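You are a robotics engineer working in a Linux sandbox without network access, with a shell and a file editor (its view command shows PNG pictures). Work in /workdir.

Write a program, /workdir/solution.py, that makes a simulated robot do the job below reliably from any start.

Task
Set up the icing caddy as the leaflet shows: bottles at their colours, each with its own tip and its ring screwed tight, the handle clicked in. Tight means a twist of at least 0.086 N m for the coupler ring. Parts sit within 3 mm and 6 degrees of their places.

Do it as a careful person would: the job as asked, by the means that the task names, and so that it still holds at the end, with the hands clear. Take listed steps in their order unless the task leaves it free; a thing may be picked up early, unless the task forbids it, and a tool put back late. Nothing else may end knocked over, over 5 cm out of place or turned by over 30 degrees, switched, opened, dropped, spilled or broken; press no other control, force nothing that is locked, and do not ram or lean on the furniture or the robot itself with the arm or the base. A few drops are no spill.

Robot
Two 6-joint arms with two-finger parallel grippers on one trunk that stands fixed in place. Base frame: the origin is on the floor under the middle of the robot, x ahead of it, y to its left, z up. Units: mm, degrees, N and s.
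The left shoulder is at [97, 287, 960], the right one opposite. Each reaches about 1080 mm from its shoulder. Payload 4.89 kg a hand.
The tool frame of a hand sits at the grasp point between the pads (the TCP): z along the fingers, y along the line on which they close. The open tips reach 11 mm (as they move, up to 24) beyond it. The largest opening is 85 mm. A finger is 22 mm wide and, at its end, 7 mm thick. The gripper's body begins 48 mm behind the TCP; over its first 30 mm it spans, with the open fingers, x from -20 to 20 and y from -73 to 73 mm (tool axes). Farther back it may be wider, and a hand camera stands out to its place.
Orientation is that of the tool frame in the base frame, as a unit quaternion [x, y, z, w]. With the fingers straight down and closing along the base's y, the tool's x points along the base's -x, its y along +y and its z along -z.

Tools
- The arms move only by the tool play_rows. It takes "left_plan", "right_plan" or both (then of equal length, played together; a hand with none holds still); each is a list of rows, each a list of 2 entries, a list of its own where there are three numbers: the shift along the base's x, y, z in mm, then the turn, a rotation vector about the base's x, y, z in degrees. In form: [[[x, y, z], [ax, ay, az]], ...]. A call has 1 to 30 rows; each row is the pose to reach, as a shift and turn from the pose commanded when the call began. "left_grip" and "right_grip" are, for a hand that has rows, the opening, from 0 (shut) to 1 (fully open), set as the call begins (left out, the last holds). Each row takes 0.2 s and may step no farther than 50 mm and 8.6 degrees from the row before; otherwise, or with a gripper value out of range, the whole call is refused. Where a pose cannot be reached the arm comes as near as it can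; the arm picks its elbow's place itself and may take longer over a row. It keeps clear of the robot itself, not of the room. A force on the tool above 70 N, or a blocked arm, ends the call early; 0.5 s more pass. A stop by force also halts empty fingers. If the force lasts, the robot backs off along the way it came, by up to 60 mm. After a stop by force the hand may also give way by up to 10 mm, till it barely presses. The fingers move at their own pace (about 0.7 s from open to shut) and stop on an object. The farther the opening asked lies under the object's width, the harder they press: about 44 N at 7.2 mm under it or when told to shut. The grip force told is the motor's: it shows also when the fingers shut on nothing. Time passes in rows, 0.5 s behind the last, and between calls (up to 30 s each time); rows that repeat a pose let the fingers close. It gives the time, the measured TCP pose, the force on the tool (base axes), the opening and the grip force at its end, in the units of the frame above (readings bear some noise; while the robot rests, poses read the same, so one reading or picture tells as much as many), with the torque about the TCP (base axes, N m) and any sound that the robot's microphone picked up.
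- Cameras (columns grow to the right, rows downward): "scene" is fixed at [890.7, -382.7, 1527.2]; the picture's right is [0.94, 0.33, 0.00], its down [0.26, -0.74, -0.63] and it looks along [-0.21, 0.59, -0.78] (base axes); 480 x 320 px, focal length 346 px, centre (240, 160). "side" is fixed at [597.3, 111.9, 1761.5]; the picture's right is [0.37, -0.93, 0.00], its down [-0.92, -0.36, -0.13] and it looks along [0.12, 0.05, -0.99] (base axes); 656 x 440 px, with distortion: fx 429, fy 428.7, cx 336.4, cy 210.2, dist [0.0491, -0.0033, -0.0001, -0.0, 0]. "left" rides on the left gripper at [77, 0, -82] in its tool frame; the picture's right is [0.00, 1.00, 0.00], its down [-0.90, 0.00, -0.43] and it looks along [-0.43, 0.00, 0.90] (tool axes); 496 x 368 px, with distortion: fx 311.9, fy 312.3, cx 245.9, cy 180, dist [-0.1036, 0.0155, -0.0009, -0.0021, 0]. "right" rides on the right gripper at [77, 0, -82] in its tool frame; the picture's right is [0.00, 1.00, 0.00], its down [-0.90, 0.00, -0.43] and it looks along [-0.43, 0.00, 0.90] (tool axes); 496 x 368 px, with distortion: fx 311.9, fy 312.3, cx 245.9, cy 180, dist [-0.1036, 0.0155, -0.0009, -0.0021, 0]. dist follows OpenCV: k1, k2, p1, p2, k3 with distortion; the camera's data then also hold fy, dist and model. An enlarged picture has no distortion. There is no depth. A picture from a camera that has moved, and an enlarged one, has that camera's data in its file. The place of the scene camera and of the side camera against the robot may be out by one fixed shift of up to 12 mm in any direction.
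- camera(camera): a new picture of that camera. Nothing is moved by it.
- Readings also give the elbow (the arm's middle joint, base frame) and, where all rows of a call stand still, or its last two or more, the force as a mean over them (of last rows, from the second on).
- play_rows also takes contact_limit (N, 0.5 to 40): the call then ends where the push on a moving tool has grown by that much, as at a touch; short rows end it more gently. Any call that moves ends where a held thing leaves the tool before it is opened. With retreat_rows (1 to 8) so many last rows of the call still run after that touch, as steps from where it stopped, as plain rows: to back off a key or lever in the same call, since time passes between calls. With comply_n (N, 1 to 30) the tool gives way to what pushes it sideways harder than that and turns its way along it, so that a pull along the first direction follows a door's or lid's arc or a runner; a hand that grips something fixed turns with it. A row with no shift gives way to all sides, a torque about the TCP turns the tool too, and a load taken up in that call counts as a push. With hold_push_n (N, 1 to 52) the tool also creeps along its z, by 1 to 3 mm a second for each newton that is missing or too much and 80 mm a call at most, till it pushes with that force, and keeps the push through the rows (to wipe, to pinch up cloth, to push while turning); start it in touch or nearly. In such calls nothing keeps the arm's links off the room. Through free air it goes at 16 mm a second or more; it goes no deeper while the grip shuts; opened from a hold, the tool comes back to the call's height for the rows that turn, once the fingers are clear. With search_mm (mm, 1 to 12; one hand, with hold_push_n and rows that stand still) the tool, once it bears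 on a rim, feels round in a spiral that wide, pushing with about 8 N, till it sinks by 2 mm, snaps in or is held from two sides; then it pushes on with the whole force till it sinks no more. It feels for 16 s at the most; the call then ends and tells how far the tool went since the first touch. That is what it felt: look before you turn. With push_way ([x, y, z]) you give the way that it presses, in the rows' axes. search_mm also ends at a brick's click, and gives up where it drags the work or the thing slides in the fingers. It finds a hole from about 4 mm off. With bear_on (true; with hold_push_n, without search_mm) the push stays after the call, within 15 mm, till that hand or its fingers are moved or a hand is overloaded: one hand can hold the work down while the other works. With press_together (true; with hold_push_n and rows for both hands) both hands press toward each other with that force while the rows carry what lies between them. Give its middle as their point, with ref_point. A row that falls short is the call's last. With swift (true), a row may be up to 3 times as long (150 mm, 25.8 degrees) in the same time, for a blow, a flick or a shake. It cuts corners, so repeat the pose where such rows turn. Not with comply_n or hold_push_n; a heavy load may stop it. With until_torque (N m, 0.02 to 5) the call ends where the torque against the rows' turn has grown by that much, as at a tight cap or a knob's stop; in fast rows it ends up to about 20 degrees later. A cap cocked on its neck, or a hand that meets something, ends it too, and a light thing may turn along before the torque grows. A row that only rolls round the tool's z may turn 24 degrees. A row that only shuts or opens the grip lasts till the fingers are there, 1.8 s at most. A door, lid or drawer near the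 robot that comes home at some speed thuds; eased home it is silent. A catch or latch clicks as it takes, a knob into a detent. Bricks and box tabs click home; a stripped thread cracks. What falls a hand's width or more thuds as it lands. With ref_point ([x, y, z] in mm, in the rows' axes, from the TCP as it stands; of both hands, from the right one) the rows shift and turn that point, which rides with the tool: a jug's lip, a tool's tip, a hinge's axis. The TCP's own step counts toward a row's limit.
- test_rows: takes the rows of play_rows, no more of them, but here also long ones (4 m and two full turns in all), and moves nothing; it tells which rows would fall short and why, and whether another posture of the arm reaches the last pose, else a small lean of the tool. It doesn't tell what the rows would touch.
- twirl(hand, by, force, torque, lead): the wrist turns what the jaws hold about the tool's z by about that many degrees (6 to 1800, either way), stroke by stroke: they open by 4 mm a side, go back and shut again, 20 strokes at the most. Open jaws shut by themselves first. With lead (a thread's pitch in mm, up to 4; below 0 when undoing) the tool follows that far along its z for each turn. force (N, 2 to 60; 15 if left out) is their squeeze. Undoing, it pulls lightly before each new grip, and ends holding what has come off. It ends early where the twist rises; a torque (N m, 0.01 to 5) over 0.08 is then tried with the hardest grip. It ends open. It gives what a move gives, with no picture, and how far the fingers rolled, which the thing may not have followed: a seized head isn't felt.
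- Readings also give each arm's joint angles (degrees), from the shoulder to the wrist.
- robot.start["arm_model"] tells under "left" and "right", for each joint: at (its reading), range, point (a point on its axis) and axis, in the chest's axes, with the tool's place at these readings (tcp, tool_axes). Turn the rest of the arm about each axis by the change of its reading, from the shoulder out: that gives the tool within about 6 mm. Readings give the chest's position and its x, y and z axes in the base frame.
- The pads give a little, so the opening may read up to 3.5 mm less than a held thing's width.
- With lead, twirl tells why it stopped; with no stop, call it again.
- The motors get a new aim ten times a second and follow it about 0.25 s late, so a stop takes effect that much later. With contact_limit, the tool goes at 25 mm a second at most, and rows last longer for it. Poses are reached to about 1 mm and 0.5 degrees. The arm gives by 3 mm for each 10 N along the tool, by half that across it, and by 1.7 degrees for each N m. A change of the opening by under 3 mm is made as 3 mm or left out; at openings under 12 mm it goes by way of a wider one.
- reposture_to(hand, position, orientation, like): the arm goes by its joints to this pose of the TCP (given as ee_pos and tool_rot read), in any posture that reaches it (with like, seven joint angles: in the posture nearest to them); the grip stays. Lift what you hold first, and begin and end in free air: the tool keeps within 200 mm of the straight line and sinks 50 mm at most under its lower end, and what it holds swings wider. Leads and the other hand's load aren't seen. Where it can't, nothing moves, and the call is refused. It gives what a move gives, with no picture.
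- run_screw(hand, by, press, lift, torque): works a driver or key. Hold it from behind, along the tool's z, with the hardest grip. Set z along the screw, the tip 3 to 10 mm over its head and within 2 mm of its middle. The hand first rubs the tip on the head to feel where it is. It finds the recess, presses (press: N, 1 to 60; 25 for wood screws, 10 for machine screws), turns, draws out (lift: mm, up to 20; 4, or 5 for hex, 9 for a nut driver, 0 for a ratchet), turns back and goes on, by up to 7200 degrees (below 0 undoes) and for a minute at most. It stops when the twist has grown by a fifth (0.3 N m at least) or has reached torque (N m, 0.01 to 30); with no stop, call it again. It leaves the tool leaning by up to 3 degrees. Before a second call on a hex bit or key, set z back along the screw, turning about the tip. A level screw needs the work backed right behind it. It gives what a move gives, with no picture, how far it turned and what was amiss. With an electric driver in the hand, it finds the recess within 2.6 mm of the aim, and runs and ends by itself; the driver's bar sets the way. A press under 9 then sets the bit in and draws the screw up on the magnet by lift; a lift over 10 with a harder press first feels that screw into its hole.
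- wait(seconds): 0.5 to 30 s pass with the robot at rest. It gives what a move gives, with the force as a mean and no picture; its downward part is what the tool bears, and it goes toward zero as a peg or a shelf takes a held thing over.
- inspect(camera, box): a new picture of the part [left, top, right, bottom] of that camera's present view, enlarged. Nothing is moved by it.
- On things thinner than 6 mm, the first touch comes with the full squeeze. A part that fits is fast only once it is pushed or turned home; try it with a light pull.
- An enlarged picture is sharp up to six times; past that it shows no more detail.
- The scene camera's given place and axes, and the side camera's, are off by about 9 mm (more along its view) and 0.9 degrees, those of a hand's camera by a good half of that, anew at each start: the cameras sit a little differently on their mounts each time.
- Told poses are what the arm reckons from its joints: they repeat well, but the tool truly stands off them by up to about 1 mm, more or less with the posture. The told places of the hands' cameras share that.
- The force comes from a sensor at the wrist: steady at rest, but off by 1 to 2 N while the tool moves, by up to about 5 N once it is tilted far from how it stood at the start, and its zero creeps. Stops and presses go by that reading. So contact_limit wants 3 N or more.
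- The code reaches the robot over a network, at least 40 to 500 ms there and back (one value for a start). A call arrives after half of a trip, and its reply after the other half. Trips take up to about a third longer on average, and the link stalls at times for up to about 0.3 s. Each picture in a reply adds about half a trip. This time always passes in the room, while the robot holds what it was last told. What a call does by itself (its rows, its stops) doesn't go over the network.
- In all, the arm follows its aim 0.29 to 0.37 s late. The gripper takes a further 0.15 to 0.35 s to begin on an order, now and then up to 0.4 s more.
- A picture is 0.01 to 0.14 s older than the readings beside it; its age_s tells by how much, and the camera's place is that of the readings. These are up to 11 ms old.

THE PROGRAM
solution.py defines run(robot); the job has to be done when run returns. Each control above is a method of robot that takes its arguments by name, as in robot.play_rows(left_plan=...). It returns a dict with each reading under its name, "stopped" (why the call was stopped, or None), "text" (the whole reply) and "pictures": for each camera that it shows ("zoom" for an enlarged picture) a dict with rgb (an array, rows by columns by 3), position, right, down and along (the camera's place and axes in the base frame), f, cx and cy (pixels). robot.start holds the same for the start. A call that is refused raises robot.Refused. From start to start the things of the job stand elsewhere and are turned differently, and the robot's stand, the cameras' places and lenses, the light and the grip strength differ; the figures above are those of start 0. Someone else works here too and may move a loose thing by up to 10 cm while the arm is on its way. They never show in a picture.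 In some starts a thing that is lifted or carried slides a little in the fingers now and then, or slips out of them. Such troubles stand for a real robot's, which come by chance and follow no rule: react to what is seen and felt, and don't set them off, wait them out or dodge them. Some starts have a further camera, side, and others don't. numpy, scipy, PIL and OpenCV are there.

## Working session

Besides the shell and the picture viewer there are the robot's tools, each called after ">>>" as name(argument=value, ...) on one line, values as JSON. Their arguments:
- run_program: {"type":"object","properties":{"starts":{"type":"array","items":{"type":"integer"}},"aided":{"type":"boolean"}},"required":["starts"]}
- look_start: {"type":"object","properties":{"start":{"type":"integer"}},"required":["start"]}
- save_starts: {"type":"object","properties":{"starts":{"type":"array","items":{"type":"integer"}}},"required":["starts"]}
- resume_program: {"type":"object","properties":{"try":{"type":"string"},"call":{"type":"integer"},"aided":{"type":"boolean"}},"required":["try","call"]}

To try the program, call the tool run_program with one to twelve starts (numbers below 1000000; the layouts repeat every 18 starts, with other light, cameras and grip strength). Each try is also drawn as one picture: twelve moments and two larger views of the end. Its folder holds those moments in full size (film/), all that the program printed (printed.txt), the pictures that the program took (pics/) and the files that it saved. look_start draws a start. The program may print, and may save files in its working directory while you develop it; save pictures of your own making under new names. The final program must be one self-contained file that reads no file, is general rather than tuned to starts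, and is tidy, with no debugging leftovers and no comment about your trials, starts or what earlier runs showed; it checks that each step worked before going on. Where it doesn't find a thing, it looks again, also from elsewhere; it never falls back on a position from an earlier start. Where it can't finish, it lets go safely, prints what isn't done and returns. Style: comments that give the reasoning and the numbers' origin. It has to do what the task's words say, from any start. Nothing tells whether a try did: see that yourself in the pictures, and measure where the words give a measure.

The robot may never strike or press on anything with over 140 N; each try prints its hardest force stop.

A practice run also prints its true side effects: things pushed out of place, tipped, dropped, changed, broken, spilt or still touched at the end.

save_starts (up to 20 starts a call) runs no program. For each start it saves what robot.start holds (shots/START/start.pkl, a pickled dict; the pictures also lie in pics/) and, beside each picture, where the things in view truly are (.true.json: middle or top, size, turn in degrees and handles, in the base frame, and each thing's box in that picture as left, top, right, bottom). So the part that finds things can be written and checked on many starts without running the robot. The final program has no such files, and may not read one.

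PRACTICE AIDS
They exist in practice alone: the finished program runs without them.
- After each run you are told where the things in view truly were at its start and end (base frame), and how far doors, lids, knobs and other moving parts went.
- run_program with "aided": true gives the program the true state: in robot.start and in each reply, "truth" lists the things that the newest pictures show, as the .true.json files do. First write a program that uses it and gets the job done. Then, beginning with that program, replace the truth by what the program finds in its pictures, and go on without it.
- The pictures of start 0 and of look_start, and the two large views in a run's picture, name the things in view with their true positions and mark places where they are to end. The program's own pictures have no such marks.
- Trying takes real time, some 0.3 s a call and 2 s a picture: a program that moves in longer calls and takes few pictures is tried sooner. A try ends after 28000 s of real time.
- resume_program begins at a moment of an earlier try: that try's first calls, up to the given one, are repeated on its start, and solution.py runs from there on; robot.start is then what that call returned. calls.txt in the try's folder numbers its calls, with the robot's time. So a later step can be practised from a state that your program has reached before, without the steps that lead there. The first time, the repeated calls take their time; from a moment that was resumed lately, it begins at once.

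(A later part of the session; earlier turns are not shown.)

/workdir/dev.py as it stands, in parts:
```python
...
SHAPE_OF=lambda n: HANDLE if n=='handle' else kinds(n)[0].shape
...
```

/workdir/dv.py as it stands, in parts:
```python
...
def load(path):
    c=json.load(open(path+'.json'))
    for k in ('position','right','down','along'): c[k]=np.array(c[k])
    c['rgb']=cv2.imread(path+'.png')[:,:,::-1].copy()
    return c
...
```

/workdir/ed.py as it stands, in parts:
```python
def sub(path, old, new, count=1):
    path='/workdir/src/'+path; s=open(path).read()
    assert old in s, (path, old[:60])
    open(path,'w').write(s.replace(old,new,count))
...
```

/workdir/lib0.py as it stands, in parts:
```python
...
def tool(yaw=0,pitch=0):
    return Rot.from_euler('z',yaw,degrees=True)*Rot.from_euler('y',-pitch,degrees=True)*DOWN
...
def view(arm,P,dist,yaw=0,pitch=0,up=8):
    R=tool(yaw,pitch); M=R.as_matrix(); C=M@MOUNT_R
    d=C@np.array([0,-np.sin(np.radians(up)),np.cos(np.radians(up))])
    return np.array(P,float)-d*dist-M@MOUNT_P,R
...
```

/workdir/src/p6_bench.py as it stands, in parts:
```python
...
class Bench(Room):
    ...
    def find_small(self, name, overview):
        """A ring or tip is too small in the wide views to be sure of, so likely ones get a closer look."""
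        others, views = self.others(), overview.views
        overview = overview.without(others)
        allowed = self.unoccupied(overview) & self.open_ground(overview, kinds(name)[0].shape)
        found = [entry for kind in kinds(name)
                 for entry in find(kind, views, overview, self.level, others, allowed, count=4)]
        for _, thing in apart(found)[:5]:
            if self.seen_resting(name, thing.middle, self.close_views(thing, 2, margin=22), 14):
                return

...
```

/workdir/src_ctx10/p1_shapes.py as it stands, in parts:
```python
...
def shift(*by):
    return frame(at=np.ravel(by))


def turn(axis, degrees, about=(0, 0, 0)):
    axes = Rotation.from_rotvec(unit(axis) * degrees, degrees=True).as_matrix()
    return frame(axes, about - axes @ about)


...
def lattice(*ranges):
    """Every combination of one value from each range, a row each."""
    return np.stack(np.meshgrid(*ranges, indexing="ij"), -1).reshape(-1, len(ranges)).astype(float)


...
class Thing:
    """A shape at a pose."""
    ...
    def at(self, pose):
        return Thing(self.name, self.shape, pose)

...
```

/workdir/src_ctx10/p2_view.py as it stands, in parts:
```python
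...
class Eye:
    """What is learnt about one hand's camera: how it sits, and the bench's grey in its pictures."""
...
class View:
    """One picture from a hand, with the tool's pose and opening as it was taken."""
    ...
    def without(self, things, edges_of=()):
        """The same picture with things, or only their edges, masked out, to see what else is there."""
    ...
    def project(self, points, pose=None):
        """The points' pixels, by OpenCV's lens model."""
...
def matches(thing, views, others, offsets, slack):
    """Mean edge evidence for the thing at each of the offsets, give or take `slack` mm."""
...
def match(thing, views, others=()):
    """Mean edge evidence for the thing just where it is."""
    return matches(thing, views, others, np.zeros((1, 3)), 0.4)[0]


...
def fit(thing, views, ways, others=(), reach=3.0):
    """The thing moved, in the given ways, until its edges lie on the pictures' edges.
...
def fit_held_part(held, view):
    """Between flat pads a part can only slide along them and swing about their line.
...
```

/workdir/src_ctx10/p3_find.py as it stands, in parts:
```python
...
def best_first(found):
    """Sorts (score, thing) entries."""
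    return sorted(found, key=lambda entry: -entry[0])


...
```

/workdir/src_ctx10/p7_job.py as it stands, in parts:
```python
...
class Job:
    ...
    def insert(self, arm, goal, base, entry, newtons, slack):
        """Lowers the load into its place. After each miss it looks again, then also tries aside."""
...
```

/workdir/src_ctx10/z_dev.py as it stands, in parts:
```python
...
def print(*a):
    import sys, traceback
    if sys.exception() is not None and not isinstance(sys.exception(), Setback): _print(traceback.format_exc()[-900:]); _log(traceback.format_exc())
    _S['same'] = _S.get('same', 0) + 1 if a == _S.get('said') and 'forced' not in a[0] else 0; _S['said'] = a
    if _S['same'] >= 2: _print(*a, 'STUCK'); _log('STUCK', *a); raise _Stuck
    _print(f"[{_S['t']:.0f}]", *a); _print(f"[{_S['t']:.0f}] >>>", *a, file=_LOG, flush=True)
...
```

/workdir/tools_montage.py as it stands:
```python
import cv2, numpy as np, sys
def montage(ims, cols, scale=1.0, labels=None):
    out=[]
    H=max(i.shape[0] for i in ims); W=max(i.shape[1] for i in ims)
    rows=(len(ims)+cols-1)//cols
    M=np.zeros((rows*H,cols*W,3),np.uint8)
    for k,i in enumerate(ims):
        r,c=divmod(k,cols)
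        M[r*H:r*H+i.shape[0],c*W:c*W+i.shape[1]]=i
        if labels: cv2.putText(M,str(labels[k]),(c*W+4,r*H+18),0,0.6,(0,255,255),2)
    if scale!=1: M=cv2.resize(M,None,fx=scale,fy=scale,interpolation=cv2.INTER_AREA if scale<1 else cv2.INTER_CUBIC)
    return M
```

```bash
cd /workdir && sed -n 1,277p src/p5_plan.py
```

```text
# ---------------------------------------------------------------------------------------------
# Planning: ways to hold a part, and routes that touch nothing
# ---------------------------------------------------------------------------------------------

HOVER = 65.0  # the hand comes straight down from this height; there the part is in mid-picture


def looking(yaw, lean):
    """The hand turned to the left by `yaw`, its fingers leaning away from the camera by `lean`."""
    return turn(Z, yaw) @ turn(Y, -lean) @ DOWN


def aimed_at(point, yaw, lean, distance):
    """The tool's pose that shows the point 8 degrees above mid-picture, clear of the fingers."""
    sight = NOMINAL_MOUNT @ turn(X, 8) @ shift(0, 0, distance)
    return shift(point) @ looking(yaw, lean) @ shift(-sight[:3, 3])


class Grasp:
    """The tool's pose in a part's frame, the part's width there and the opening to come with.

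    Costs only rank the choices: 1 is about as bad as a lean of 20 degrees.
    """

    def __init__(self, pose, width, opening, cost):
        self.pose, self.width, self.opening, self.cost = pose, width, opening, cost


def pinches(width, floor, openings, leans, pose=np.eye(4), cost=0):
    """Grasps across a standing part's axis, with the pads' lowest corner `floor` mm up the part."""
    return [Grasp(pose @ shift(0, 0, floor + 11 * abs(np.sin(np.radians(lean)))) @ turn(Y, lean) @ DOWN
                  @ shift(0, 0, -finger_reach(width)), width, opening, cost + (lean / 20) ** 2 + 2 * k)
            for lean in sorted({sign * lean for lean in leans for sign in (-1, 1)})
            for k, opening in enumerate(openings)]


def lying_pinches(shape, z, width, opening, leans, skews=(0,), cost=6):
    """Grasps on a fallen part, through its axis at z and down to 1 mm over the bench."""
    point, grasps = carry(LYING[shape], z * Z), []
    for lean, skew, camera_side in itertools.product(leans, skews, (0, 180)):
        depth = min((point[2] - 1 - 11 * abs(np.sin(np.radians(lean)))) / np.cos(np.radians(lean)), 10)
        tool = (shift(point) @ turn(Z, skew) @ turn(Y, lean) @ DOWN @ turn(Z, camera_side)
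                @ shift(0, 0, depth - finger_reach(width)))
        grasps.append(Grasp(inverse(LYING[shape]) @ tool, width, opening,
                            cost + (lean / 30) ** 2 + (wrap(skew, 90) / 12) ** 2))
    return grasps


def bottle_grasps():
    """By the body, above the 28 mm that go into the pocket; failing that, by the round neck."""
    by_neck = [grasp for yaw in range(0, 90, 15)
               for grasp in pinches(NECK_WIDTH, 67, (40,), (12, 20, 30), turn(Z, yaw), cost=12)]
    return (pinches(BODY_WIDTH, 36, (60, 50), (0, 6, 12, 20, 30, 40, 50)) + by_neck
            + lying_pinches(BOTTLE, 32, BODY_WIDTH, 58, range(-45, 46, 15)))


def ring_grasps():
    """A ring that lies upside down is turned over in two quarter turns, by way of its edge."""
    return (pinches(RING_WIDTH, 2.5, (52, 42), (0, 6, 12, 20, 30, 40, 50))
            + pinches(RING_WIDTH, 2.5, (48,), (0, 25, 40, 50), inverse(RING_FLIPPED))
            + lying_pinches(RING, 8.5, RING_WIDTH, 48, (-25, 0, 25)))


def tip_grasps(shape, nose):
    """A tip is held below its waist, since the cone above would squeeze out of the pads.

    With the flange at the pads' very edge, the hand can stand a fallen tip up; else only move it.
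    End to end, the hand may lean only so far that the pad still reaches down to the narrow nose.
    """
    leans = [lean for lean in range(-24, 25, 12) if 11 * abs(np.sin(np.radians(lean))) < 2 * nose - 2]
    return (pinches(TIP_WIDTH, 3, (32, 26), (0, 6, 12, 20, 30, 40, 50))
            + lying_pinches(shape, 9, 21, 30, (16, 20, 24), cost=7)
            + lying_pinches(shape, 6, 21, 30, range(-48, 13, 12))
            + lying_pinches(shape, 6, 21, 42, range(-48, 49, 12), (-30, -15, 15, 30), cost=8)
            + lying_pinches(shape, TIP_HEIGHT / 2, TIP_HEIGHT, 48, leans, (90,), cost=12))


def handle_grasps():
    """The wooden grip in the middle of the pads, the hand rolled round it and leaning along it.

    Only with some roll and a lean of 15 degrees or more does the camera see a leg's end.
    """
    return [Grasp(shift(0, 0, GRIP_Z) @ turn(X, roll) @ turn(Y, lean) @ DOWN @ shift(0, 0, -5), 21.6, 50,
                  (roll / 20) ** 2 + ((lean - 22) / 5) ** 2 + 8 * (roll == 0))
            for roll in range(-40, 41, 8) for lean in (-20, -10, 0, 8, 15, 22, 30)]


def loose_pinches(shape, waists, chords=()):
    """Grasps of last resort, for a part that fell against something.

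    It is taken across its axis at one of the `waists` (z, width), or by the two ends (y, z) of one of
    the `chords` through it. Rubber pads hold a chord that is 15 degrees off their line. They come from
    any side and use any part of their ends, as long as the fingers clear the rest of the part.
    """
    lines = [(((-width / 2, z), (width / 2, z)), 0) for z, width in waists]
    grasps = []
    for chord, skew in lines + list(itertools.product(chords, (-15, 0, 15))):
        ends = np.c_[np.zeros(2), chord]
        _, dy, dz = ends[1] - ends[0]
        between_ends = shift(ends.mean(0)) @ turn(X, np.degrees(np.arctan2(dz, dy)) + skew)
        width = np.hypot(dy, dz) * np.cos(np.radians(skew))
        balls, reach = hand_balls(width), finger_reach(width)
        for lean, aside, depth in itertools.product(range(0, 360, 18), (-8, -4, 0, 4, 8), (3, 8)):
            pose = between_ends @ turn(Y, lean) @ DOWN @ shift(aside, 0, depth - reach)
            x, _, z = carry(inverse(pose), ends).T
            if (abs(x).max() < 9.5 and z.max() < reach - 2
                    and np.all(shape.distance(carry(pose, balls[:, :3])) > balls[:, 3] - 1.5)):
                grasps.append(Grasp(pose, width, width + 10, 40 + abs(x).max() - depth / 2 + abs(dz) / 10))
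    return grasps


# For each shape: its usual grasps, those of last resort, and a turn about its z that leaves it the same.
GRASPS = {
    BOTTLE: (bottle_grasps(),
             loose_pinches(BOTTLE, [(z, BODY_WIDTH) for z in (6, 30, 54)] + [(76, NECK_WIDTH)]), 90),
    RING: (ring_grasps(),
           loose_pinches(RING, [(3, RING_WIDTH), (12, RING_WIDTH)], [((15, 0), (15, 17))]), 15),
    HANDLE: (handle_grasps(), [], 180),
    **{TIPS[name]: (tip_grasps(TIPS[name], nose),
                    loose_pinches(TIPS[name], [(0.5, 22), (8, TIP_WIDTH)],
                                  [((y, 0), (nose, TIP_HEIGHT)) for y in (-11, nose)]), 15)
       for name, nose in NOSES.items()}}
STROKE, STROKE_OPENING = 90.0, 43.0  # a ring is screwed on in quarter turns, opened by 4.5 mm a side


class Transfer:
    """One pick and place: the tool takes the thing at `tool` and leaves it in the pose `goal`."""

    def __init__(self, cost, arm, thing, grasp, tool, goal):
        self.cost, self.arm, self.thing = cost, arm, thing
        self.grasp, self.tool, self.goal = grasp, tool, goal
        self.origin = None  # where the thing was as the fingers shut
        self.weight = None  # the wrist's upward force with the thing hanging free


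class Room:
    """What the arms have to keep clear of."""

    def __init__(self):
        self.things = {}
        self.clutter = None
        self.level = None  # the bench's height
        # A shelf stands on the left, so nothing of the arm may go farther that way than this.
        self.wall = 540.0  # till the bench is known: as far as the parked arm reaches

    def others(self, *names):
        return [thing for name, thing in self.things.items() if name not in names]

    def clearances(self, arm, tools, opening, ignore=(), load=None):
        """For each obstacle and tool pose, the gap left by arm, hand and load; the bench is first."""
        balls = hand_balls(opening)
        if load is not None:
            points = load.points[::3]
            balls = np.vstack([balls, np.c_[points, np.zeros(len(points))]])
        centres = balls[:, :3] @ tools[:, :3, :3].transpose(0, 2, 1) + tools[:, None, :3, 3]
        centres, radii = np.hstack([centres, Posture(arm, tools).balls]), np.r_[balls[:, 3], Posture.RADII]
        gaps = [(centres[..., 2] - radii).min(1) - self.level, self.wall - (centres[..., 1] + radii).max(1)]
        for thing in self.others(*ignore):  # gaps of over 25 mm needn't be known exactly
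            size = np.linalg.norm(thing.shape.box.half)
            near = np.linalg.norm(centres - thing.middle, axis=-1) - radii < size + 25
            gap = np.full(near.shape, 25.0)
            gap[near] = thing.distance(centres[near]) - np.broadcast_to(radii, near.shape)[near]
            gaps.append(gap.min(1))
        return np.array(gaps + [(solid.distance(centres) - radii).min(1)
                                for solid in (self.clutter, arm.other_hand)])

    def pose_costs(self, arm, tools, openings, ignore, heights):
        """What speaks against each tool pose and the way straight up from it; inf if it won't do.

        The cost rises steeply over the last 20 mm of the arm's reach, where it follows its aim less
        well, and as a gap falls under 4 mm, which is about twice the error of a place. A pose within
        some 30 mm and 25 degrees of a barred one is a last resort.
        """
        cost = np.zeros(len(tools))
        for pose in arm.barred:
            cost += 100 * np.exp(-(((tools - pose) / (0.6, 0.6, 0.6, 30)) ** 2).sum((1, 2)))
        for height in (0, max(heights)):
            posture = Posture(arm, shift(0, 0, height) @ tools)
            cost += np.where(posture.sound & (posture.span < LONGEST_SPAN), 0, np.inf)
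        cost += np.exp((np.minimum(posture.span, LONGEST_SPAN) - 805) / 8) + (posture.spin / 110) ** 2
        tightest = None
        for height, opening in itertools.product(heights, openings):
            fine = np.isfinite(cost)
            if not fine.any():
                return cost
            gaps = self.clearances(arm, shift(0, 0, height) @ tools[fine], opening, ignore)
            if tightest is None:
                tightest = np.full((len(gaps), len(tools)), np.inf)
            tightest[:, fine] = np.minimum(tightest[:, fine], gaps)
            cost[tightest.min(0) < 0.3] = np.inf
        return cost + 8 * np.exp(-np.maximum(tightest[1:], 0) / 4).sum(0)

    def holds(self, arm, thing, grasps, leaving=False):
        """For each grasp, the least cost of using it on the thing, and the tool's pose for that.

        When `leaving` the thing, the fingers open only as far as it takes to let go.
        """
        variants = np.array(headings(np.eye(4), GRASPS[thing.shape][2]))
        tools = thing.pose @ variants[None] @ np.array([grasp.pose for grasp in grasps])[:, None]
        # The hand comes from above, and closes on a level line unless the thing is the handle.
        slope = abs(tools[..., 2, 1]) * (thing.shape is not HANDLE)
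        sensible = (tools[..., 2, 2] < 0.1) & (slope < max(0.1, slope.min() + 0.05))
        costs = np.full(sensible.shape, np.inf)
        spans = [(grasp.width, release_opening(grasp) if leaving else grasp.opening) for grasp in grasps]
        for openings in set(spans):
            chosen = sensible & np.array([span == openings for span in spans])[:, None]
            if chosen.any():
                costs[chosen] = self.pose_costs(arm, tools[chosen], openings, [thing.name],
                                                (0, 15, 38, HOVER))
        best = costs.argmin(1)
        return costs.min(1), tools[np.arange(len(best)), best]

    def plans(self, arm, thing, goals):
        """The arm's best way to bring the thing in one hold to each goal pose that allows one."""
        for grasps in filter(None, GRASPS[thing.shape][:2]):
            taking, takes = self.holds(arm, thing, grasps)
            usable = np.isfinite(taking)
            if usable.any():
                break
        grasps, taking, takes = list(itertools.compress(grasps, usable)), taking[usable], takes[usable]
        transfers = []
        for goal in goals if grasps else []:
            putting, puts = self.holds(arm, thing.at(goal), grasps, leaving=True)
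            costs = taking + putting + [grasp.cost for grasp in grasps]
            k = costs.argmin()
            if np.isfinite(costs[k]):
                transfers.append(Transfer(costs[k], arm, thing, grasps[k], takes[k],
                                          puts[k] @ inverse(grasps[k].pose)))
        return transfers

    def mid_stroke(self, arm, ring, ignore):
        """The tool's pose on the ring from which it can turn half a stroke and more either way."""
        grasps = pinches(RING_WIDTH, 2.5, (STROKE_OPENING,), (0, 3, 6, 10, 14, 18, 24))
        axis = ring.pose[:3, 3]
        tools = np.array([shift(axis) @ pose for grasp in grasps for pose in headings(grasp.pose, 15)])
        costs = np.repeat([4 * grasp.cost for grasp in grasps], len(tools) // len(grasps))
        costs += np.mean([self.pose_costs(arm, turn(Z, angle, axis) @ tools, (STROKE_OPENING,), ignore,
                                          (RING_HOME - RING_STARTS, HOVER))
                          for angle in np.linspace(STROKE / 2, -STROKE / 2 - 15, 6)], 0)
        if np.isinf(costs.min()):
            raise Setback(f"the hand has no room to turn the {ring.name}")
        return tools[costs.argmin()]

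    def tucked_in(self, arm, tools):
        """The poses, drawn in where they would overstretch the arm or bring it to the wall."""
        tools = np.array(tools)
        for _ in range(6):
            posture = Posture(arm, tools)
            tools[:, :3, 3] -= np.maximum(posture.span - LONGEST_SPAN, 0)[:, None] * posture.out
            tools[:, 1, 3] -= np.maximum((posture.balls[..., 1] + Posture.RADII).max(1) - self.wall, 0)
        return tools

    def route(self, arm, goal, opening):
        """Poses to the goal: up, across and down, and no higher than is needed.

        An empty hand goes over everything that stands loose, as that may have been moved.
        """
        ends = np.array([arm.pose, goal])
        twist = safe_twist(arm, goal)
        gaps = self.clearances(arm, ends, opening, load=arm.load)
        wanted = np.minimum(gaps.min(1, keepdims=True) - 1, 24 if arm.load else 15)  # a load may sag
        wanted[1] = min(wanted[1], -1)  # the wall has its margin in it already
        short = np.linalg.norm((goal - arm.pose)[:3, 3]) < 60
        best = (-np.inf, None)
        heights = (0, 60, 110, 160, 220, 300)[0 if short or arm.load else 2:]
        for pair in sorted(itertools.product(heights, heights), key=sum):
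            a, b = (shift(0, 0, max(height - gap, 0)) @ end for end, height, gap in zip(ends, pair, gaps[0]))
            poses = between(arm.pose, a, 15) + between(a, b, 15, twist) + between(b, goal, 15)
            poses = self.tucked_in(arm, poses)
            spare = (self.clearances(arm, poses, opening, load=arm.load) - wanted).min()
            if np.all(abs(Posture(arm, poses).spin) < SPIN_LIMIT + 5) and spare > best[0]:
                best = (spare, poses)
            if best[0] >= 0:
                break
        if best[0] < -10:
            raise Setback(f"the {arm.side} arm has no clear way")
        return thinned(best[1])
```

```bash
cd /workdir && cat > /tmp/e3.py <<'E'
import sys; sys.path.insert(0,'/workdir')
from ed import *
sub('p6_bench.py','''        others, views = self.others(), overview.views
        overview = overview.without(others)
''','''        self.things.pop(name, None)  # what the wide views gave for a ring only served to mask it
        others, views = self.others(), overview.views
        overview = overview.without(others)
''')
E
python /tmp/e3.py; diff src_ctx9b/p6_bench.py src/p6_bench.py; sed -n '/^def fit(/,/^def finger_gauge/p' src/p2_view.py; python dm.py 051_start516 31 42 44 45 60 71
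```

```text
34a35
>         self.doubtful = []   # the last survey's fits that were too weak to go by at once: (score, thing)
149c150
<             views = self.close_views(self.left, thing, 3)
---
>             views = self.close_views(thing, 3)
192c193,195
<         doubtful = {name: self.find_small(name, overview) for name in small}
---
>         self.doubtful = []
>         for name in small:
>             self.find_small(name, overview)
195,197c198,201
<         for name in self.missing(small):  # a tip that mirrors the bench shows only part of its outline
<             self.things.update({name: thing for score, thing in doubtful[name][:1]
<                                 if score > PRESENT and not taken(thing, self.others())})
---
>         # A tip that mirrors what is round it shows only part of its outline and of its colour.
>         for score, thing in best_first(self.doubtful):
>             if score > PRESENT and thing.name in self.missing(small) and not taken(thing, self.others()):
>                 self.things[thing.name] = thing
223,228c227,229
<         """A ring or tip is too small in the wide views to be sure of, so likely ones get a closer look.
< 
<         Returns the fits that weren't good enough to go by, best first.
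<         """
<         self.things.pop(name, None)
<         others, views, doubtful = self.others(), overview.views, []
---
>         """A ring or tip is too small in the wide views to be sure of, so likely ones get a closer look."""
>         self.things.pop(name, None)  # what the wide views gave for a ring only served to mask it
>         others, views = self.others(), overview.views
234,250c235,254
<             self.things[name] = thing
<             close = self.close_views(self.left, thing, 2, margin=22)
<             del self.things[name]
<             base = np.r_[thing.middle[:2], self.level]
<             levels = (0, RACK_TOP) if self.things["rack"].distance(base[None])[0] < 12 else (0,)
<             fits = []
<             for kind in kinds(name):
<                 poses = [shift(base + level * Z) @ stance for level in levels for stance in kind.stances]
<                 edges, thing = settle(kind, poses, close, others, span=14, tries=6)
<                 fits.append((edges * np.sqrt(colour_agreement(kind.skin, thing, close, others)), thing))
<             score, thing = best_first(fits)[0]
<             if not mistaken(thing, close, others):
<                 if score > FOUND:
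<                     self.things[name] = thing
<                     break
<                 doubtful.append((score, thing))
<         return best_first(doubtful)
---
>             if self.seen_resting(name, thing.middle, self.close_views(thing, 2, margin=22), 14):
>                 return
> 
>     def seen_resting(self, name, point, views, span):
>         """Whether close views show the part at rest on the bench or the rack, within `span` mm of the point.
> 
>         The search goes in steps of 1 mm, as coarser ones blur a mirroring tip's faint edges away.
>         """
>         base, others, fits = np.r_[point[:2], self.level], self.others(), []
>         levels = (0, RACK_TOP) if self.things["rack"].distance(base[None])[0] < 12 else (0,)
>         for kind in kinds(name):
>             poses = [shift(base + level * Z) @ stance for level in levels for stance in kind.stances]
>             edges, thing = settle(kind, poses, views, others, span, tries=6, step=1)
>             fits.append((edges * np.sqrt(colour_agreement(kind.skin, thing, views, others)), thing))
>         score, thing = best_first(fits)[0]
>         if not taken(thing, others) and not mistaken(thing, views, others, self.fitted):
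>             if score > FOUND:
>                 self.things[name] = thing
>             self.doubtful.append((score, thing))
>         return name in self.things
262c266,267
<         gap = np.min([thing.distance(points) for thing in others], 0)
---
>         # Nothing stays on the leaflet's steep face, and its drawings look like the parts.
>         gap = np.min([thing.distance(points) for thing in self.others("leaflet")], 0)
269c274
<         """A part that isn't on the bare bench may lie on, or lean against, something else."""
---
>         """A part that isn't on the bare bench may lie on, against or behind something else."""
271c276,277
<         over_caddy = self.things["caddy"].distance(overview.points(self.level + 20)) < 15
---
>         caddy = self.things["caddy"]
>         over_caddy = caddy.distance(overview.points(self.level + 20)) < 15
277c283,286
<         for point in on_caddy + places[:2] + seats + places[2:6]:
---
>         # Behind the caddy and at its ends, a strip 40 mm wide is hidden in most of the wide views.
>         behind = [point for point in carry(caddy.pose, outline(154, 66, 12, pitch=33))
>                   if point[0] > caddy.middle[0] - 20]
>         for point in on_caddy + places[:2] + seats + places[2:6] + behind:
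284,285c293
<         self.things[name] = Thing(name, kind.shape, shift(point - kind.shape.box.centre))
<         views = self.close_views(self.left, self.things[name], 3, margin=26)
---
>         views = self.close_views(Thing(name, kind.shape, shift(point - kind.shape.box.centre)), 3, margin=26)
287,288c295
<         del self.things[name]
<         if fits and fits[0][0] > FOUND_ANY_WAY and not mistaken(fits[0][1], views, others):
---
>         if fits and fits[0][0] > FOUND_ANY_WAY and not mistaken(fits[0][1], views, others, self.fitted):
290c297,298
<         return name in self.things
---
>             return True
>         return point[2] < self.level + 40 and self.seen_resting(name, point, views, 22)
297,301c305,312
<     def close_views(self, arm, thing, count, margin=12.0):
<         views = []
<         for tool in self.viewpoints(arm, thing, count):
<             self.travel(arm, tool, OPEN)
<             views.append(arm.picture(thing, margin))
---
>     def close_views(self, thing, count, margin=12.0):
>         """The left hand's enlarged views of a thing; it keeps clear even of one that is only suspected."""
>         known, views = self.things, []
>         self.things = {**known, thing.name: thing}
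>         for tool in self.viewpoints(self.left, thing, count):
>             self.travel(self.left, tool, OPEN)
>             views.append(self.left.picture(thing, margin))
>         self.things = known
def fit(thing, views, ways, others=(), reach=3.0):
    """The thing moved, in the given ways, until its edges lie on the pictures' edges.

    Edges are sought within `reach` mm, then ever nearer.
    """
    for within in np.geomspace(reach, 0.6, 7) if views else ():
        step = solve_robustly(np.vstack([edge_equations(thing, view, ways, [], others, within)
                                         for view in views]))
        thing = thing.at(nudge(thing.pose, ways, step, thing.middle))
    return thing


def fit_held_part(held, view):
    """Between flat pads a part can only slide along them and swing about their line.

    A single picture tells little along its line of sight, so each further freedom is believed only
    if it makes the outline fit clearly better.
    """
    y, views, sags = view.tool[:3, 1], [view], np.arange(-12, 18.1)
    down, across = unit(y * y[2] - Z), np.cross(y, unit(held.middle - view.pose[:3, 3]))
    sag = sags[np.argmax(matches(held, views, (), sags[:, None] * down, slack=0.6) - 0.003 * abs(sags))]
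    sagged = fit(held.at(shift(sag * down) @ held.pose), views, [(False, down)], reach=1.5)
    options = [(0, held), (0.04, sagged), (0.14, fit(sagged, views, [(False, across), (True, y)]))]
    return max(options, key=lambda option: match(option[1], views) - option[0])[1]


def fit_held_handle(handle, whole, close):
    """The handle can also roll. Its grip tells the slide; the `close` view of a leg, the roll and swing.

    Long edges don't tell where they end, so the grip's rim has a vote of its own, and a leg is taken
    to end where its flanks are seen up to there but not beyond.
    """
    x, y, z = whole.tool[:3, :3].T
    slides = lattice(np.arange(-12, 12.1, 0.5), np.arange(-9, 15.1, 1.5)) @ np.array([x, z])
    scores = sum(matches(Thing("part", shape, handle.pose), [whole], [handle], slides, slack=0.4)
                 for shape in (HANDLE, GRIP_RIMS)) - 0.003 * np.linalg.norm(slides, axis=1)
    pose = shift(slides[scores.argmax()]) @ handle.pose
    along, rim = pose[:3, 0], carry(pose, (50 * np.sign(pose[:3, 0] @ x), 0, GRIP_Z))

    def rating(pose, slack):
        last, beyond = matches(Thing("feet", FEET, pose), [close], (), np.outer((0, -20), pose[:3, 2]), slack)
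        return matches(handle.at(pose), [close], (), np.zeros((1, 3)), slack)[0] + last - max(beyond, 0)

    turns = lattice(np.arange(-10, 10.1, 0.5), np.arange(-6, 6.1, 0.5))
    poses = np.array([turn(y, swing, rim) @ turn(along, roll, rim) @ pose for roll, swing in turns])
    likeliest = poses[np.argsort(abs(turns) @ (0.004, 0.006) - [rating(pose, 0.6) for pose in poses])[:6]]
    ways = SLIDE + RISE + [(True, y), (True, along)]
    return max((fit(handle.at(pose), [whole, close], ways, reach=1.2) for pose in likeliest),
               key=lambda fitted: rating(fitted.pose, 0.3))


def finger_gauge(views):
```

View /workdir/v/a.png

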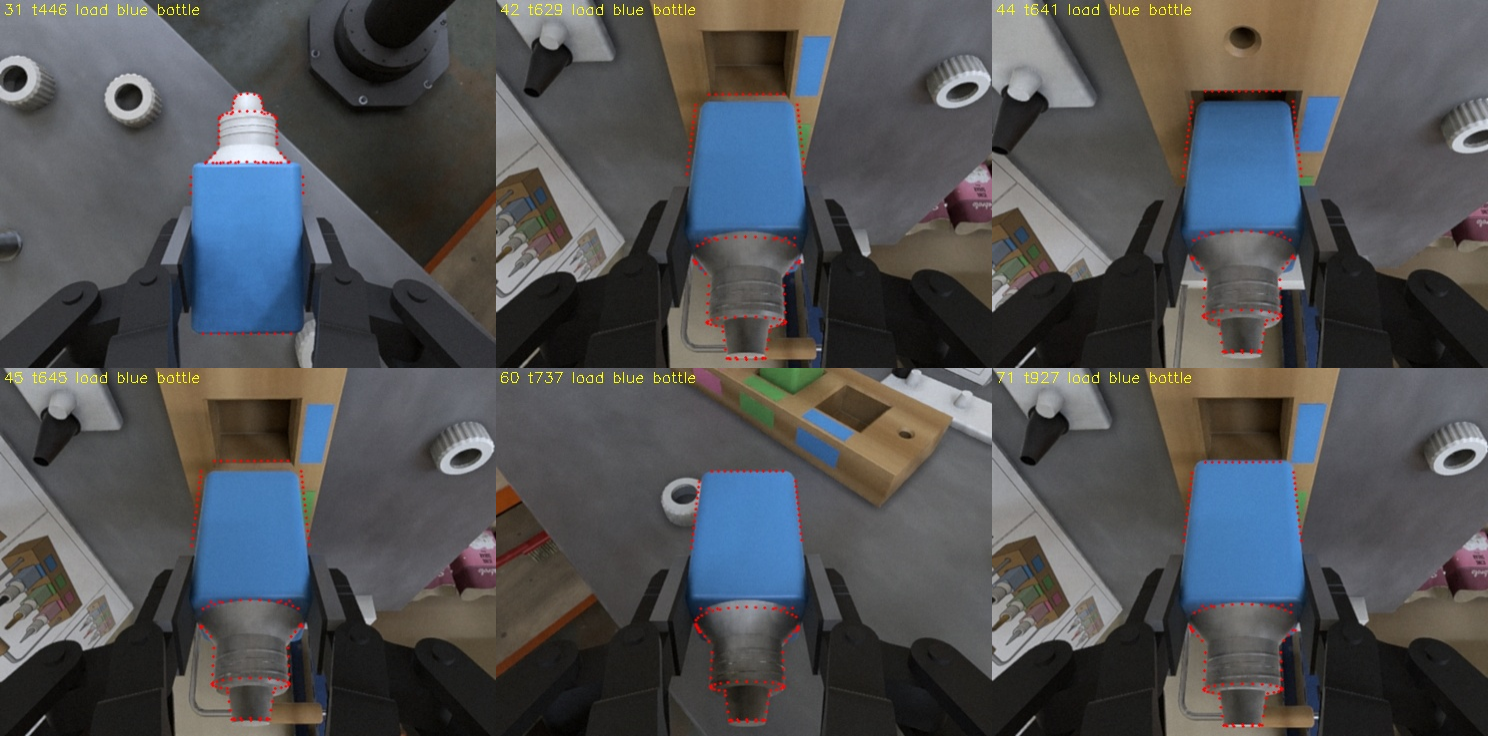

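```bash
cd /workdir && cat t_hand.py | head -40; echo ------; cat t_slide.py | head -40; ls -d runs/*/dev.pkl | wc -l; du -sh runs; grep -c "in hand" runs/0[3-5]*/log.txt | awk -F: '{s+=$2} END{print s}'
```

```text
from dev import *
import collections
def hand_cases(runs):
    for run in runs:
        V,job=loadrun(run)
        for k,v in enumerate(V):
            if v.load is None or v.dist is not None or not v.truth: continue
            held=v.load.at(v.tool@v.load.pose)
            u=v.project(held.middle)
            if np.linalg.norm(u-v.size/2)>0.25*v.size[0] or v.focal[0]<450 and held.shape is not HANDLE and held.shape is not BOTTLE: continue
            if k+1<len(V) and V[k+1].load is None or k and V[k-1].load is None: first=V[k-1].load is None
            else: first=False
            if first: nominal=v.load
            key={'handle':'caddy handle'}.get(held.name) or ('ring' if 'ring' in held.name else held.name.replace(' ',' icing '))
            c=[t for t in v.truth if key in t['name']]
            if not c or first or k and V[k-1].t>v.t-3 and V[k-1].load is not None and np.allclose(V[k-1].tool,v.tool,atol=0.5): continue
            t=min(c,key=lambda t:np.linalg.norm(t['centre']-held.middle))
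            yield f'{run}@{v.t:.0f}',v,nominal.at(v.tool@nominal.pose),t
if __name__=='__main__':
  R=collections.defaultdict(list)
  for tag,v,held,t in hand_cases(sys.argv[1:]):
    if held.shape is HANDLE: continue
    x,y,z=v.tool[:3,:3].T; down=unit(y*y[2]-Z)
    offs=np.arange(-3,18.1,0.5)[:,None]*down
    sc=matches(held,[v],(),offs,slack=0.6)
    h1=fit(held.at(shift(offs[sc.argmax()])@held.pose),[v],[(False,down)],reach=1.5)
    sight=unit(held.middle-v.pose[:3,3])
    h2=fit(h1,[v],[(False,np.cross(y,sight)),(True,y)],reach=2.5)
    m0,m1,m2=[match(h,[v]) for h in(held,h1,h2)]
    d=t['centre']-held.middle
    R[held.name.split()[-1]].append((tag,held.name,d,h1.middle-held.middle,h2.middle-held.middle,h2.tilt,t['tilt'],m0,m1,m2,down@sight))
  for k,L in R.items():
    print(k,len(L),'m0',np.percentile([r[7] for r in L],[0,50]),'gain2 max',max(r[9]-r[8] for r in L).round(2))
    for r in L:
        if np.linalg.norm(r[2])>2.2 or np.linalg.norm(r[3])>1.8 or r[9]-r[8]>0.08: print('  ',r[0],r[1],'true',r[2].round(1),'sag',r[3][2].round(1),'free',r[4].round(1),'tilt %.0f/%.0f m %.2f %.2f %.2f cos %.2f'%r[5:])
------
import t_rest
from t_rest import *
def slid_ok(job,b,t,d):
    saved=dict(b.things); c=b.things['caddy']; local=carry(inverse(c.pose),t.middle); half=np.array([130,42,0])
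    away=c.pose[:3,:3]@unit((np.clip(local,-half,half)-local)*(1,1,0))
    b.things=dict(saved); fitted=b.fitted; b.fitted={n for n in fitted if n in b.things and n!=t.name}
    b.move_caddy(c.at(shift(d*away)@c.pose))
    n=sum(int(np.isfinite(b.holds(a,t,g)[0]).sum()) for a in (job.left,job.right) for g in GRASPS[t.shape][:2])
    b.things=saved; b.fitted=fitted; return n
src=open('t_rest.py').read()
src=src[src.index('def sample'):src.index('WHAT=')].replace("        if ok and FULL","        if not ok: ok=tuple(slid_ok(job,b,t,d) for d in (12,20,30,40))\n        if False").replace("['caddy','caddy','caddy','rack','rest','leaflet']","['caddy']")
exec(src)
WHAT=[('gold tip','lying'),('silver tip','lying'),('gold tip','up')]
if __name__=='__main__':
    with Pool(4) as p: R=p.map(sample,range(240))
    for w in WHAT:
            r=[x for x in R if x[:2]==w]; f=[x for x in r if x[3] is not True]
            print(w,len(r),'fail',len(f),'solved at 12,20,30,40:',[sum(x[3][k]>0 for x in f) for k in range(4)],'>=4 grasps',[sum(x[3][k]>3 for x in f) for k in range(4)],[(int(x[4][0]),int(x[4][1]),*x[3]) for x in f if x[3][1]==0])
128
13G	runs
647
```

```bash
cd /workdir && cat > t_held0.py <<'E'
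from dev import *
out=[]
for f in sorted(glob.glob('runs/0[2-5]*/dev.pkl')):
    d=pickle.load(open(f,'rb')); run=f.split('/')[1]
    for k,v in enumerate(d['views']):
        if v['load'] is None or v['load'][0]=='handle' or not v.get('truth') or v['pic'].get('dist') is not None: continue
        if k and d['views'][k-1]['load'] is not None and np.allclose(d['views'][k-1]['tool'],v['tool'],atol=0.5) and d['views'][k-1]['t']>v['t']-3: continue
        if k and d['views'][k-1]['load'] is None and np.allclose(d['views'][k-1]['tool'],v['tool'],atol=0.5): continue
        name=v['load'][0]; e=Eye(); (e.mount,e.grey),e.calibrated=d['eyes'][v['side']],True
        if e.grey is None: continue
        pic=dict(v['pic'],rgb=cv2.imdecode(v['pic']['rgb'],1)); w=View(pic,v['tool'],v['opening'],e)
        held=Thing(name,SHAPE_OF(name),v['tool']@v['load'][1])
        if np.linalg.norm(w.project(held.middle)-w.size/2)>0.25*w.size[0]: continue
        key='ring' if 'ring' in name else name.replace(' ',' icing ')
        c=[t for t in v['truth'] if key in t['name']]
        if not c: continue
        t=min(c,key=lambda t:np.linalg.norm(t['centre']-held.middle))
        if np.linalg.norm(t['centre']-held.middle)>30: continue
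        out.append(dict(tag=f"{run}@{v['t']:.0f}",pic=v['pic'],tool=v['tool'],opening=v['opening'],eye=(e.mount,e.grey),name=name,pose=held.pose,truth=t))
pickle.dump(out,open('data/held.pkl','wb')); print(len(out), collections.Counter(o['name'].split()[-1] for o in out))
E
time python t_held0.py
```

```text
453 Counter({'bottle': 202, 'tip': 197, 'ring': 54})
real	0m10.707s
user	0m3.864s
sys	0m2.256s
```

```bash
cd /workdir && cat > t_held1.py <<'E'
from dev import *
C=pickle.load(open('data/held.pkl','rb'))
def case(c):
    e=Eye(); (e.mount,e.grey),e.calibrated=c['eye'],True
    return View(dict(c['pic'],rgb=cv2.imdecode(c['pic']['rgb'],1)),c['tool'],c['opening'],e),Thing(c['name'],SHAPE_OF(c['name']),c['pose'])
def wide(held,view):
    y=view.tool[:3,1]; x,z=view.tool[:3,0],view.tool[:3,2]; views=[view]
    slides=lattice(np.arange(-9,9.1),np.arange(-9,12.1))
    best=[]
    for sw in range(-12,13,3):
        h=held.at(turn(y,sw,view.tool[:3,3])@held.pose)
        sc=matches(h,views,(),slides@np.array([x,z]),slack=0.6)-0.004*np.linalg.norm(slides,axis=1)-0.004*abs(sw)
        best.append((sc.max(),h.at(shift(slides[sc.argmax()]@np.array([x,z]))@h.pose)))
    return max((fit(h,views,[(False,x),(False,z),(True,y)],reach=1.5) for _,h in best_first(best)[:2]),key=lambda h:match(h,views))
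if __name__=='__main__':
    R=[]
    for c in C:
        v,h=case(c); t=c['truth']; a=fit_held_part(h,v); b=wide(h,v)
        def err(x):
            d=v.tool[:3,:3].T@(t['centre']-x.middle); return np.r_[d[0],d[2],x.tilt-t['tilt'],match(x,[v])]
        R.append((c['tag'],c['name'],err(h),err(a),err(b)))
    pickle.dump(R,open('data/held1.pkl','wb'))
    for k in('bottle','tip','ring'):
        L=[r for r in R if k in r[1]]
        for i,n in((2,'prior'),(3,'old'),(4,'wide')):
            a=np.abs([r[i] for r in L]); print(k,n,'pos',np.percentile(np.hypot(a[:,0],a[:,1]),[50,90,97,100]),'tilt',np.percentile(a[:,2],[50,90,97,100]),'m',np.percentile(a[:,3],[3,10,50]))
        for r in L:
            if np.hypot(*r[3][:2])>2.5 or abs(r[3][2])>3 or r[4][3]-r[3][3]>0.12: print('   ',*r)
E
time python t_held1.py
```

```text
bottle prior pos [0.81 3.08 4.12 5.53] tilt [0.28 0.83 4.81 4.94] m [0.15 0.28 0.35]
bottle old pos [0.77 1.69 3.51 4.16] tilt [0.28 0.85 4.81 4.94] m [0.29 0.31 0.37]
bottle wide pos [2.75 3.91 4.39 5.48] tilt [0.97 1.78 2.53 3.32] m [0.35 0.36 0.41]
    024_start78@867 blue bottle [-0.1  -1.65  0.25  0.34] [ 1.69 -3.8   0.25  0.39] [ 0.74 -0.7   0.57  0.53]
    041_start486@224 blue bottle [ 0.37 -0.13  0.2   0.34] [ 0.37 -0.13  0.2   0.34] [ 1.89 -2.79  1.01  0.47]
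    044_start491@198 pink bottle [-0.69  0.93  0.09  0.35] [-0.69  0.93  0.09  0.35] [ 1.49 -2.19  1.22  0.5 ]
    051_start516@629 blue bottle [-2.72  2.22 -4.87  0.26] [-2.72  2.22 -4.87  0.26] [ 0.34 -1.2  -1.4   0.47]
    051_start516@641 blue bottle [-2.84  2.04 -4.74  0.24] [-3.75  0.47 -4.74  0.35] [-0.18 -0.88 -0.81  0.48]
    051_start516@645 blue bottle [-3.42  0.28 -4.81  0.28] [-3.42  0.28 -4.81  0.28] [ 0.61 -1.7  -1.22  0.46]
    051_start516@657 blue bottle [-3.66  0.65 -4.77  0.31] [-3.66  0.65 -4.77  0.31] [ 0.15 -1.01 -1.02  0.49]
    051_start516@661 blue bottle [-3.27  0.4  -3.66  0.3 ] [-3.27  0.4  -3.66  0.3 ] [ 0.8  -1.63 -0.77  0.47]
    051_start516@673 blue bottle [-4.09  0.61 -4.94  0.34] [-4.09  0.61 -4.94  0.34] [-0.05 -1.4  -1.39  0.47]
    051_start516@678 blue bottle [-3.14  0.28 -4.83  0.31] [-3.14  0.28 -4.83  0.31] [ 0.91 -1.74 -1.43  0.46]
    051_start516@690 blue bottle [-3.23  0.1  -4.65  0.33] [-3.23  0.1  -4.65  0.33] [ 0.66 -1.7  -0.88  0.47]
    051_start516@694 blue bottle [-3.25  0.25 -4.5   0.29] [-3.25  0.25 -4.5   0.29] [ 0.8  -1.76 -1.69  0.47]
    051_start516@706 blue bottle [-3.5   0.55 -4.84  0.25] [-3.5   0.55 -4.84  0.25] [ 0.21 -0.9  -0.78  0.48]
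    051_start516@710 blue bottle [-3.3   0.69 -3.41  0.29] [-3.3   0.69 -3.41  0.29] [ 0.73 -1.27 -0.86  0.46]
    051_start516@723 blue bottle [-4.09  0.54 -4.84  0.32] [-4.09  0.54 -4.84  0.32] [-0.35 -0.98 -0.86  0.46]
    051_start516@737 blue bottle [-3.59  0.64  4.94  0.15] [ 1.93 -2.56  4.94  0.28] [-0.56  0.39  0.11  0.38]
tip prior pos [0.66 1.22 2.3  7.25] tilt [ 0.44  1.12  2.54 11.81] m [0.2  0.31 0.47]
tip old pos [0.66 1.22 2.02 9.37] tilt [ 0.44  1.12  2.54 11.81] m [0.24 0.33 0.47]
tip wide pos [ 1.38  3.28  4.96 11.9 ] tilt [ 1.14  3.89  5.39 12.2 ] m [0.29 0.35 0.48]
    020_start50@1514 silver tip [ 0.27 -3.04 -8.86  0.32] [ 0.27 -3.04 -8.86  0.32] [-0.69 -0.35 -1.76  0.36]
    020_start50@1520 silver tip [ 1.42 -2.09 11.81  0.11] [-3.8   3.54 11.81  0.25] [-1.33  0.87  4.52  0.29]
    024_start77@939 gold tip [-0.77  0.07  3.58  0.39] [-0.77  0.07  3.58  0.39] [-0.43  0.16  3.1   0.53]
    024_start77@1084 gold tip [ 0.19  1.12 -3.76  0.2 ] [-0.5   0.29 -3.76  0.33] [-2.05  1.62 -2.79  0.36]
    029_start209@2617 silver tip [-0.6  -0.42 -3.16  0.19] [-0.6  -0.42 -3.16  0.19] [ 3.95 -4.72 -0.95  0.22]
    029_start307@764 silver tip [ 6.9  -2.23 -0.55  0.26] [ 5.85 -7.33 -0.55  0.39] [ 6.87 -9.72 -0.85  0.36]
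    029_start314@1086 gold tip [-0.21 -1.11 -0.76  0.18] [ 2.26 -3.19 -0.76  0.22] [ 3.05 -6.18  4.3   0.25]
ring prior pos [0.63 1.09 1.27 4.61] tilt [0.27 0.73 0.92 1.38] m [0.34 0.4  0.46]
ring old pos [0.64 1.19 1.3  1.56] tilt [0.27 0.73 0.92 1.38] m [0.39 0.42 0.47]
ring wide pos [0.5  1.05 1.28 3.79] tilt [0.41 0.7  0.93 1.18] m [0.4  0.43 0.48]
real	1m19.136s
user	1m18.600s
sys	0m0.226s
```

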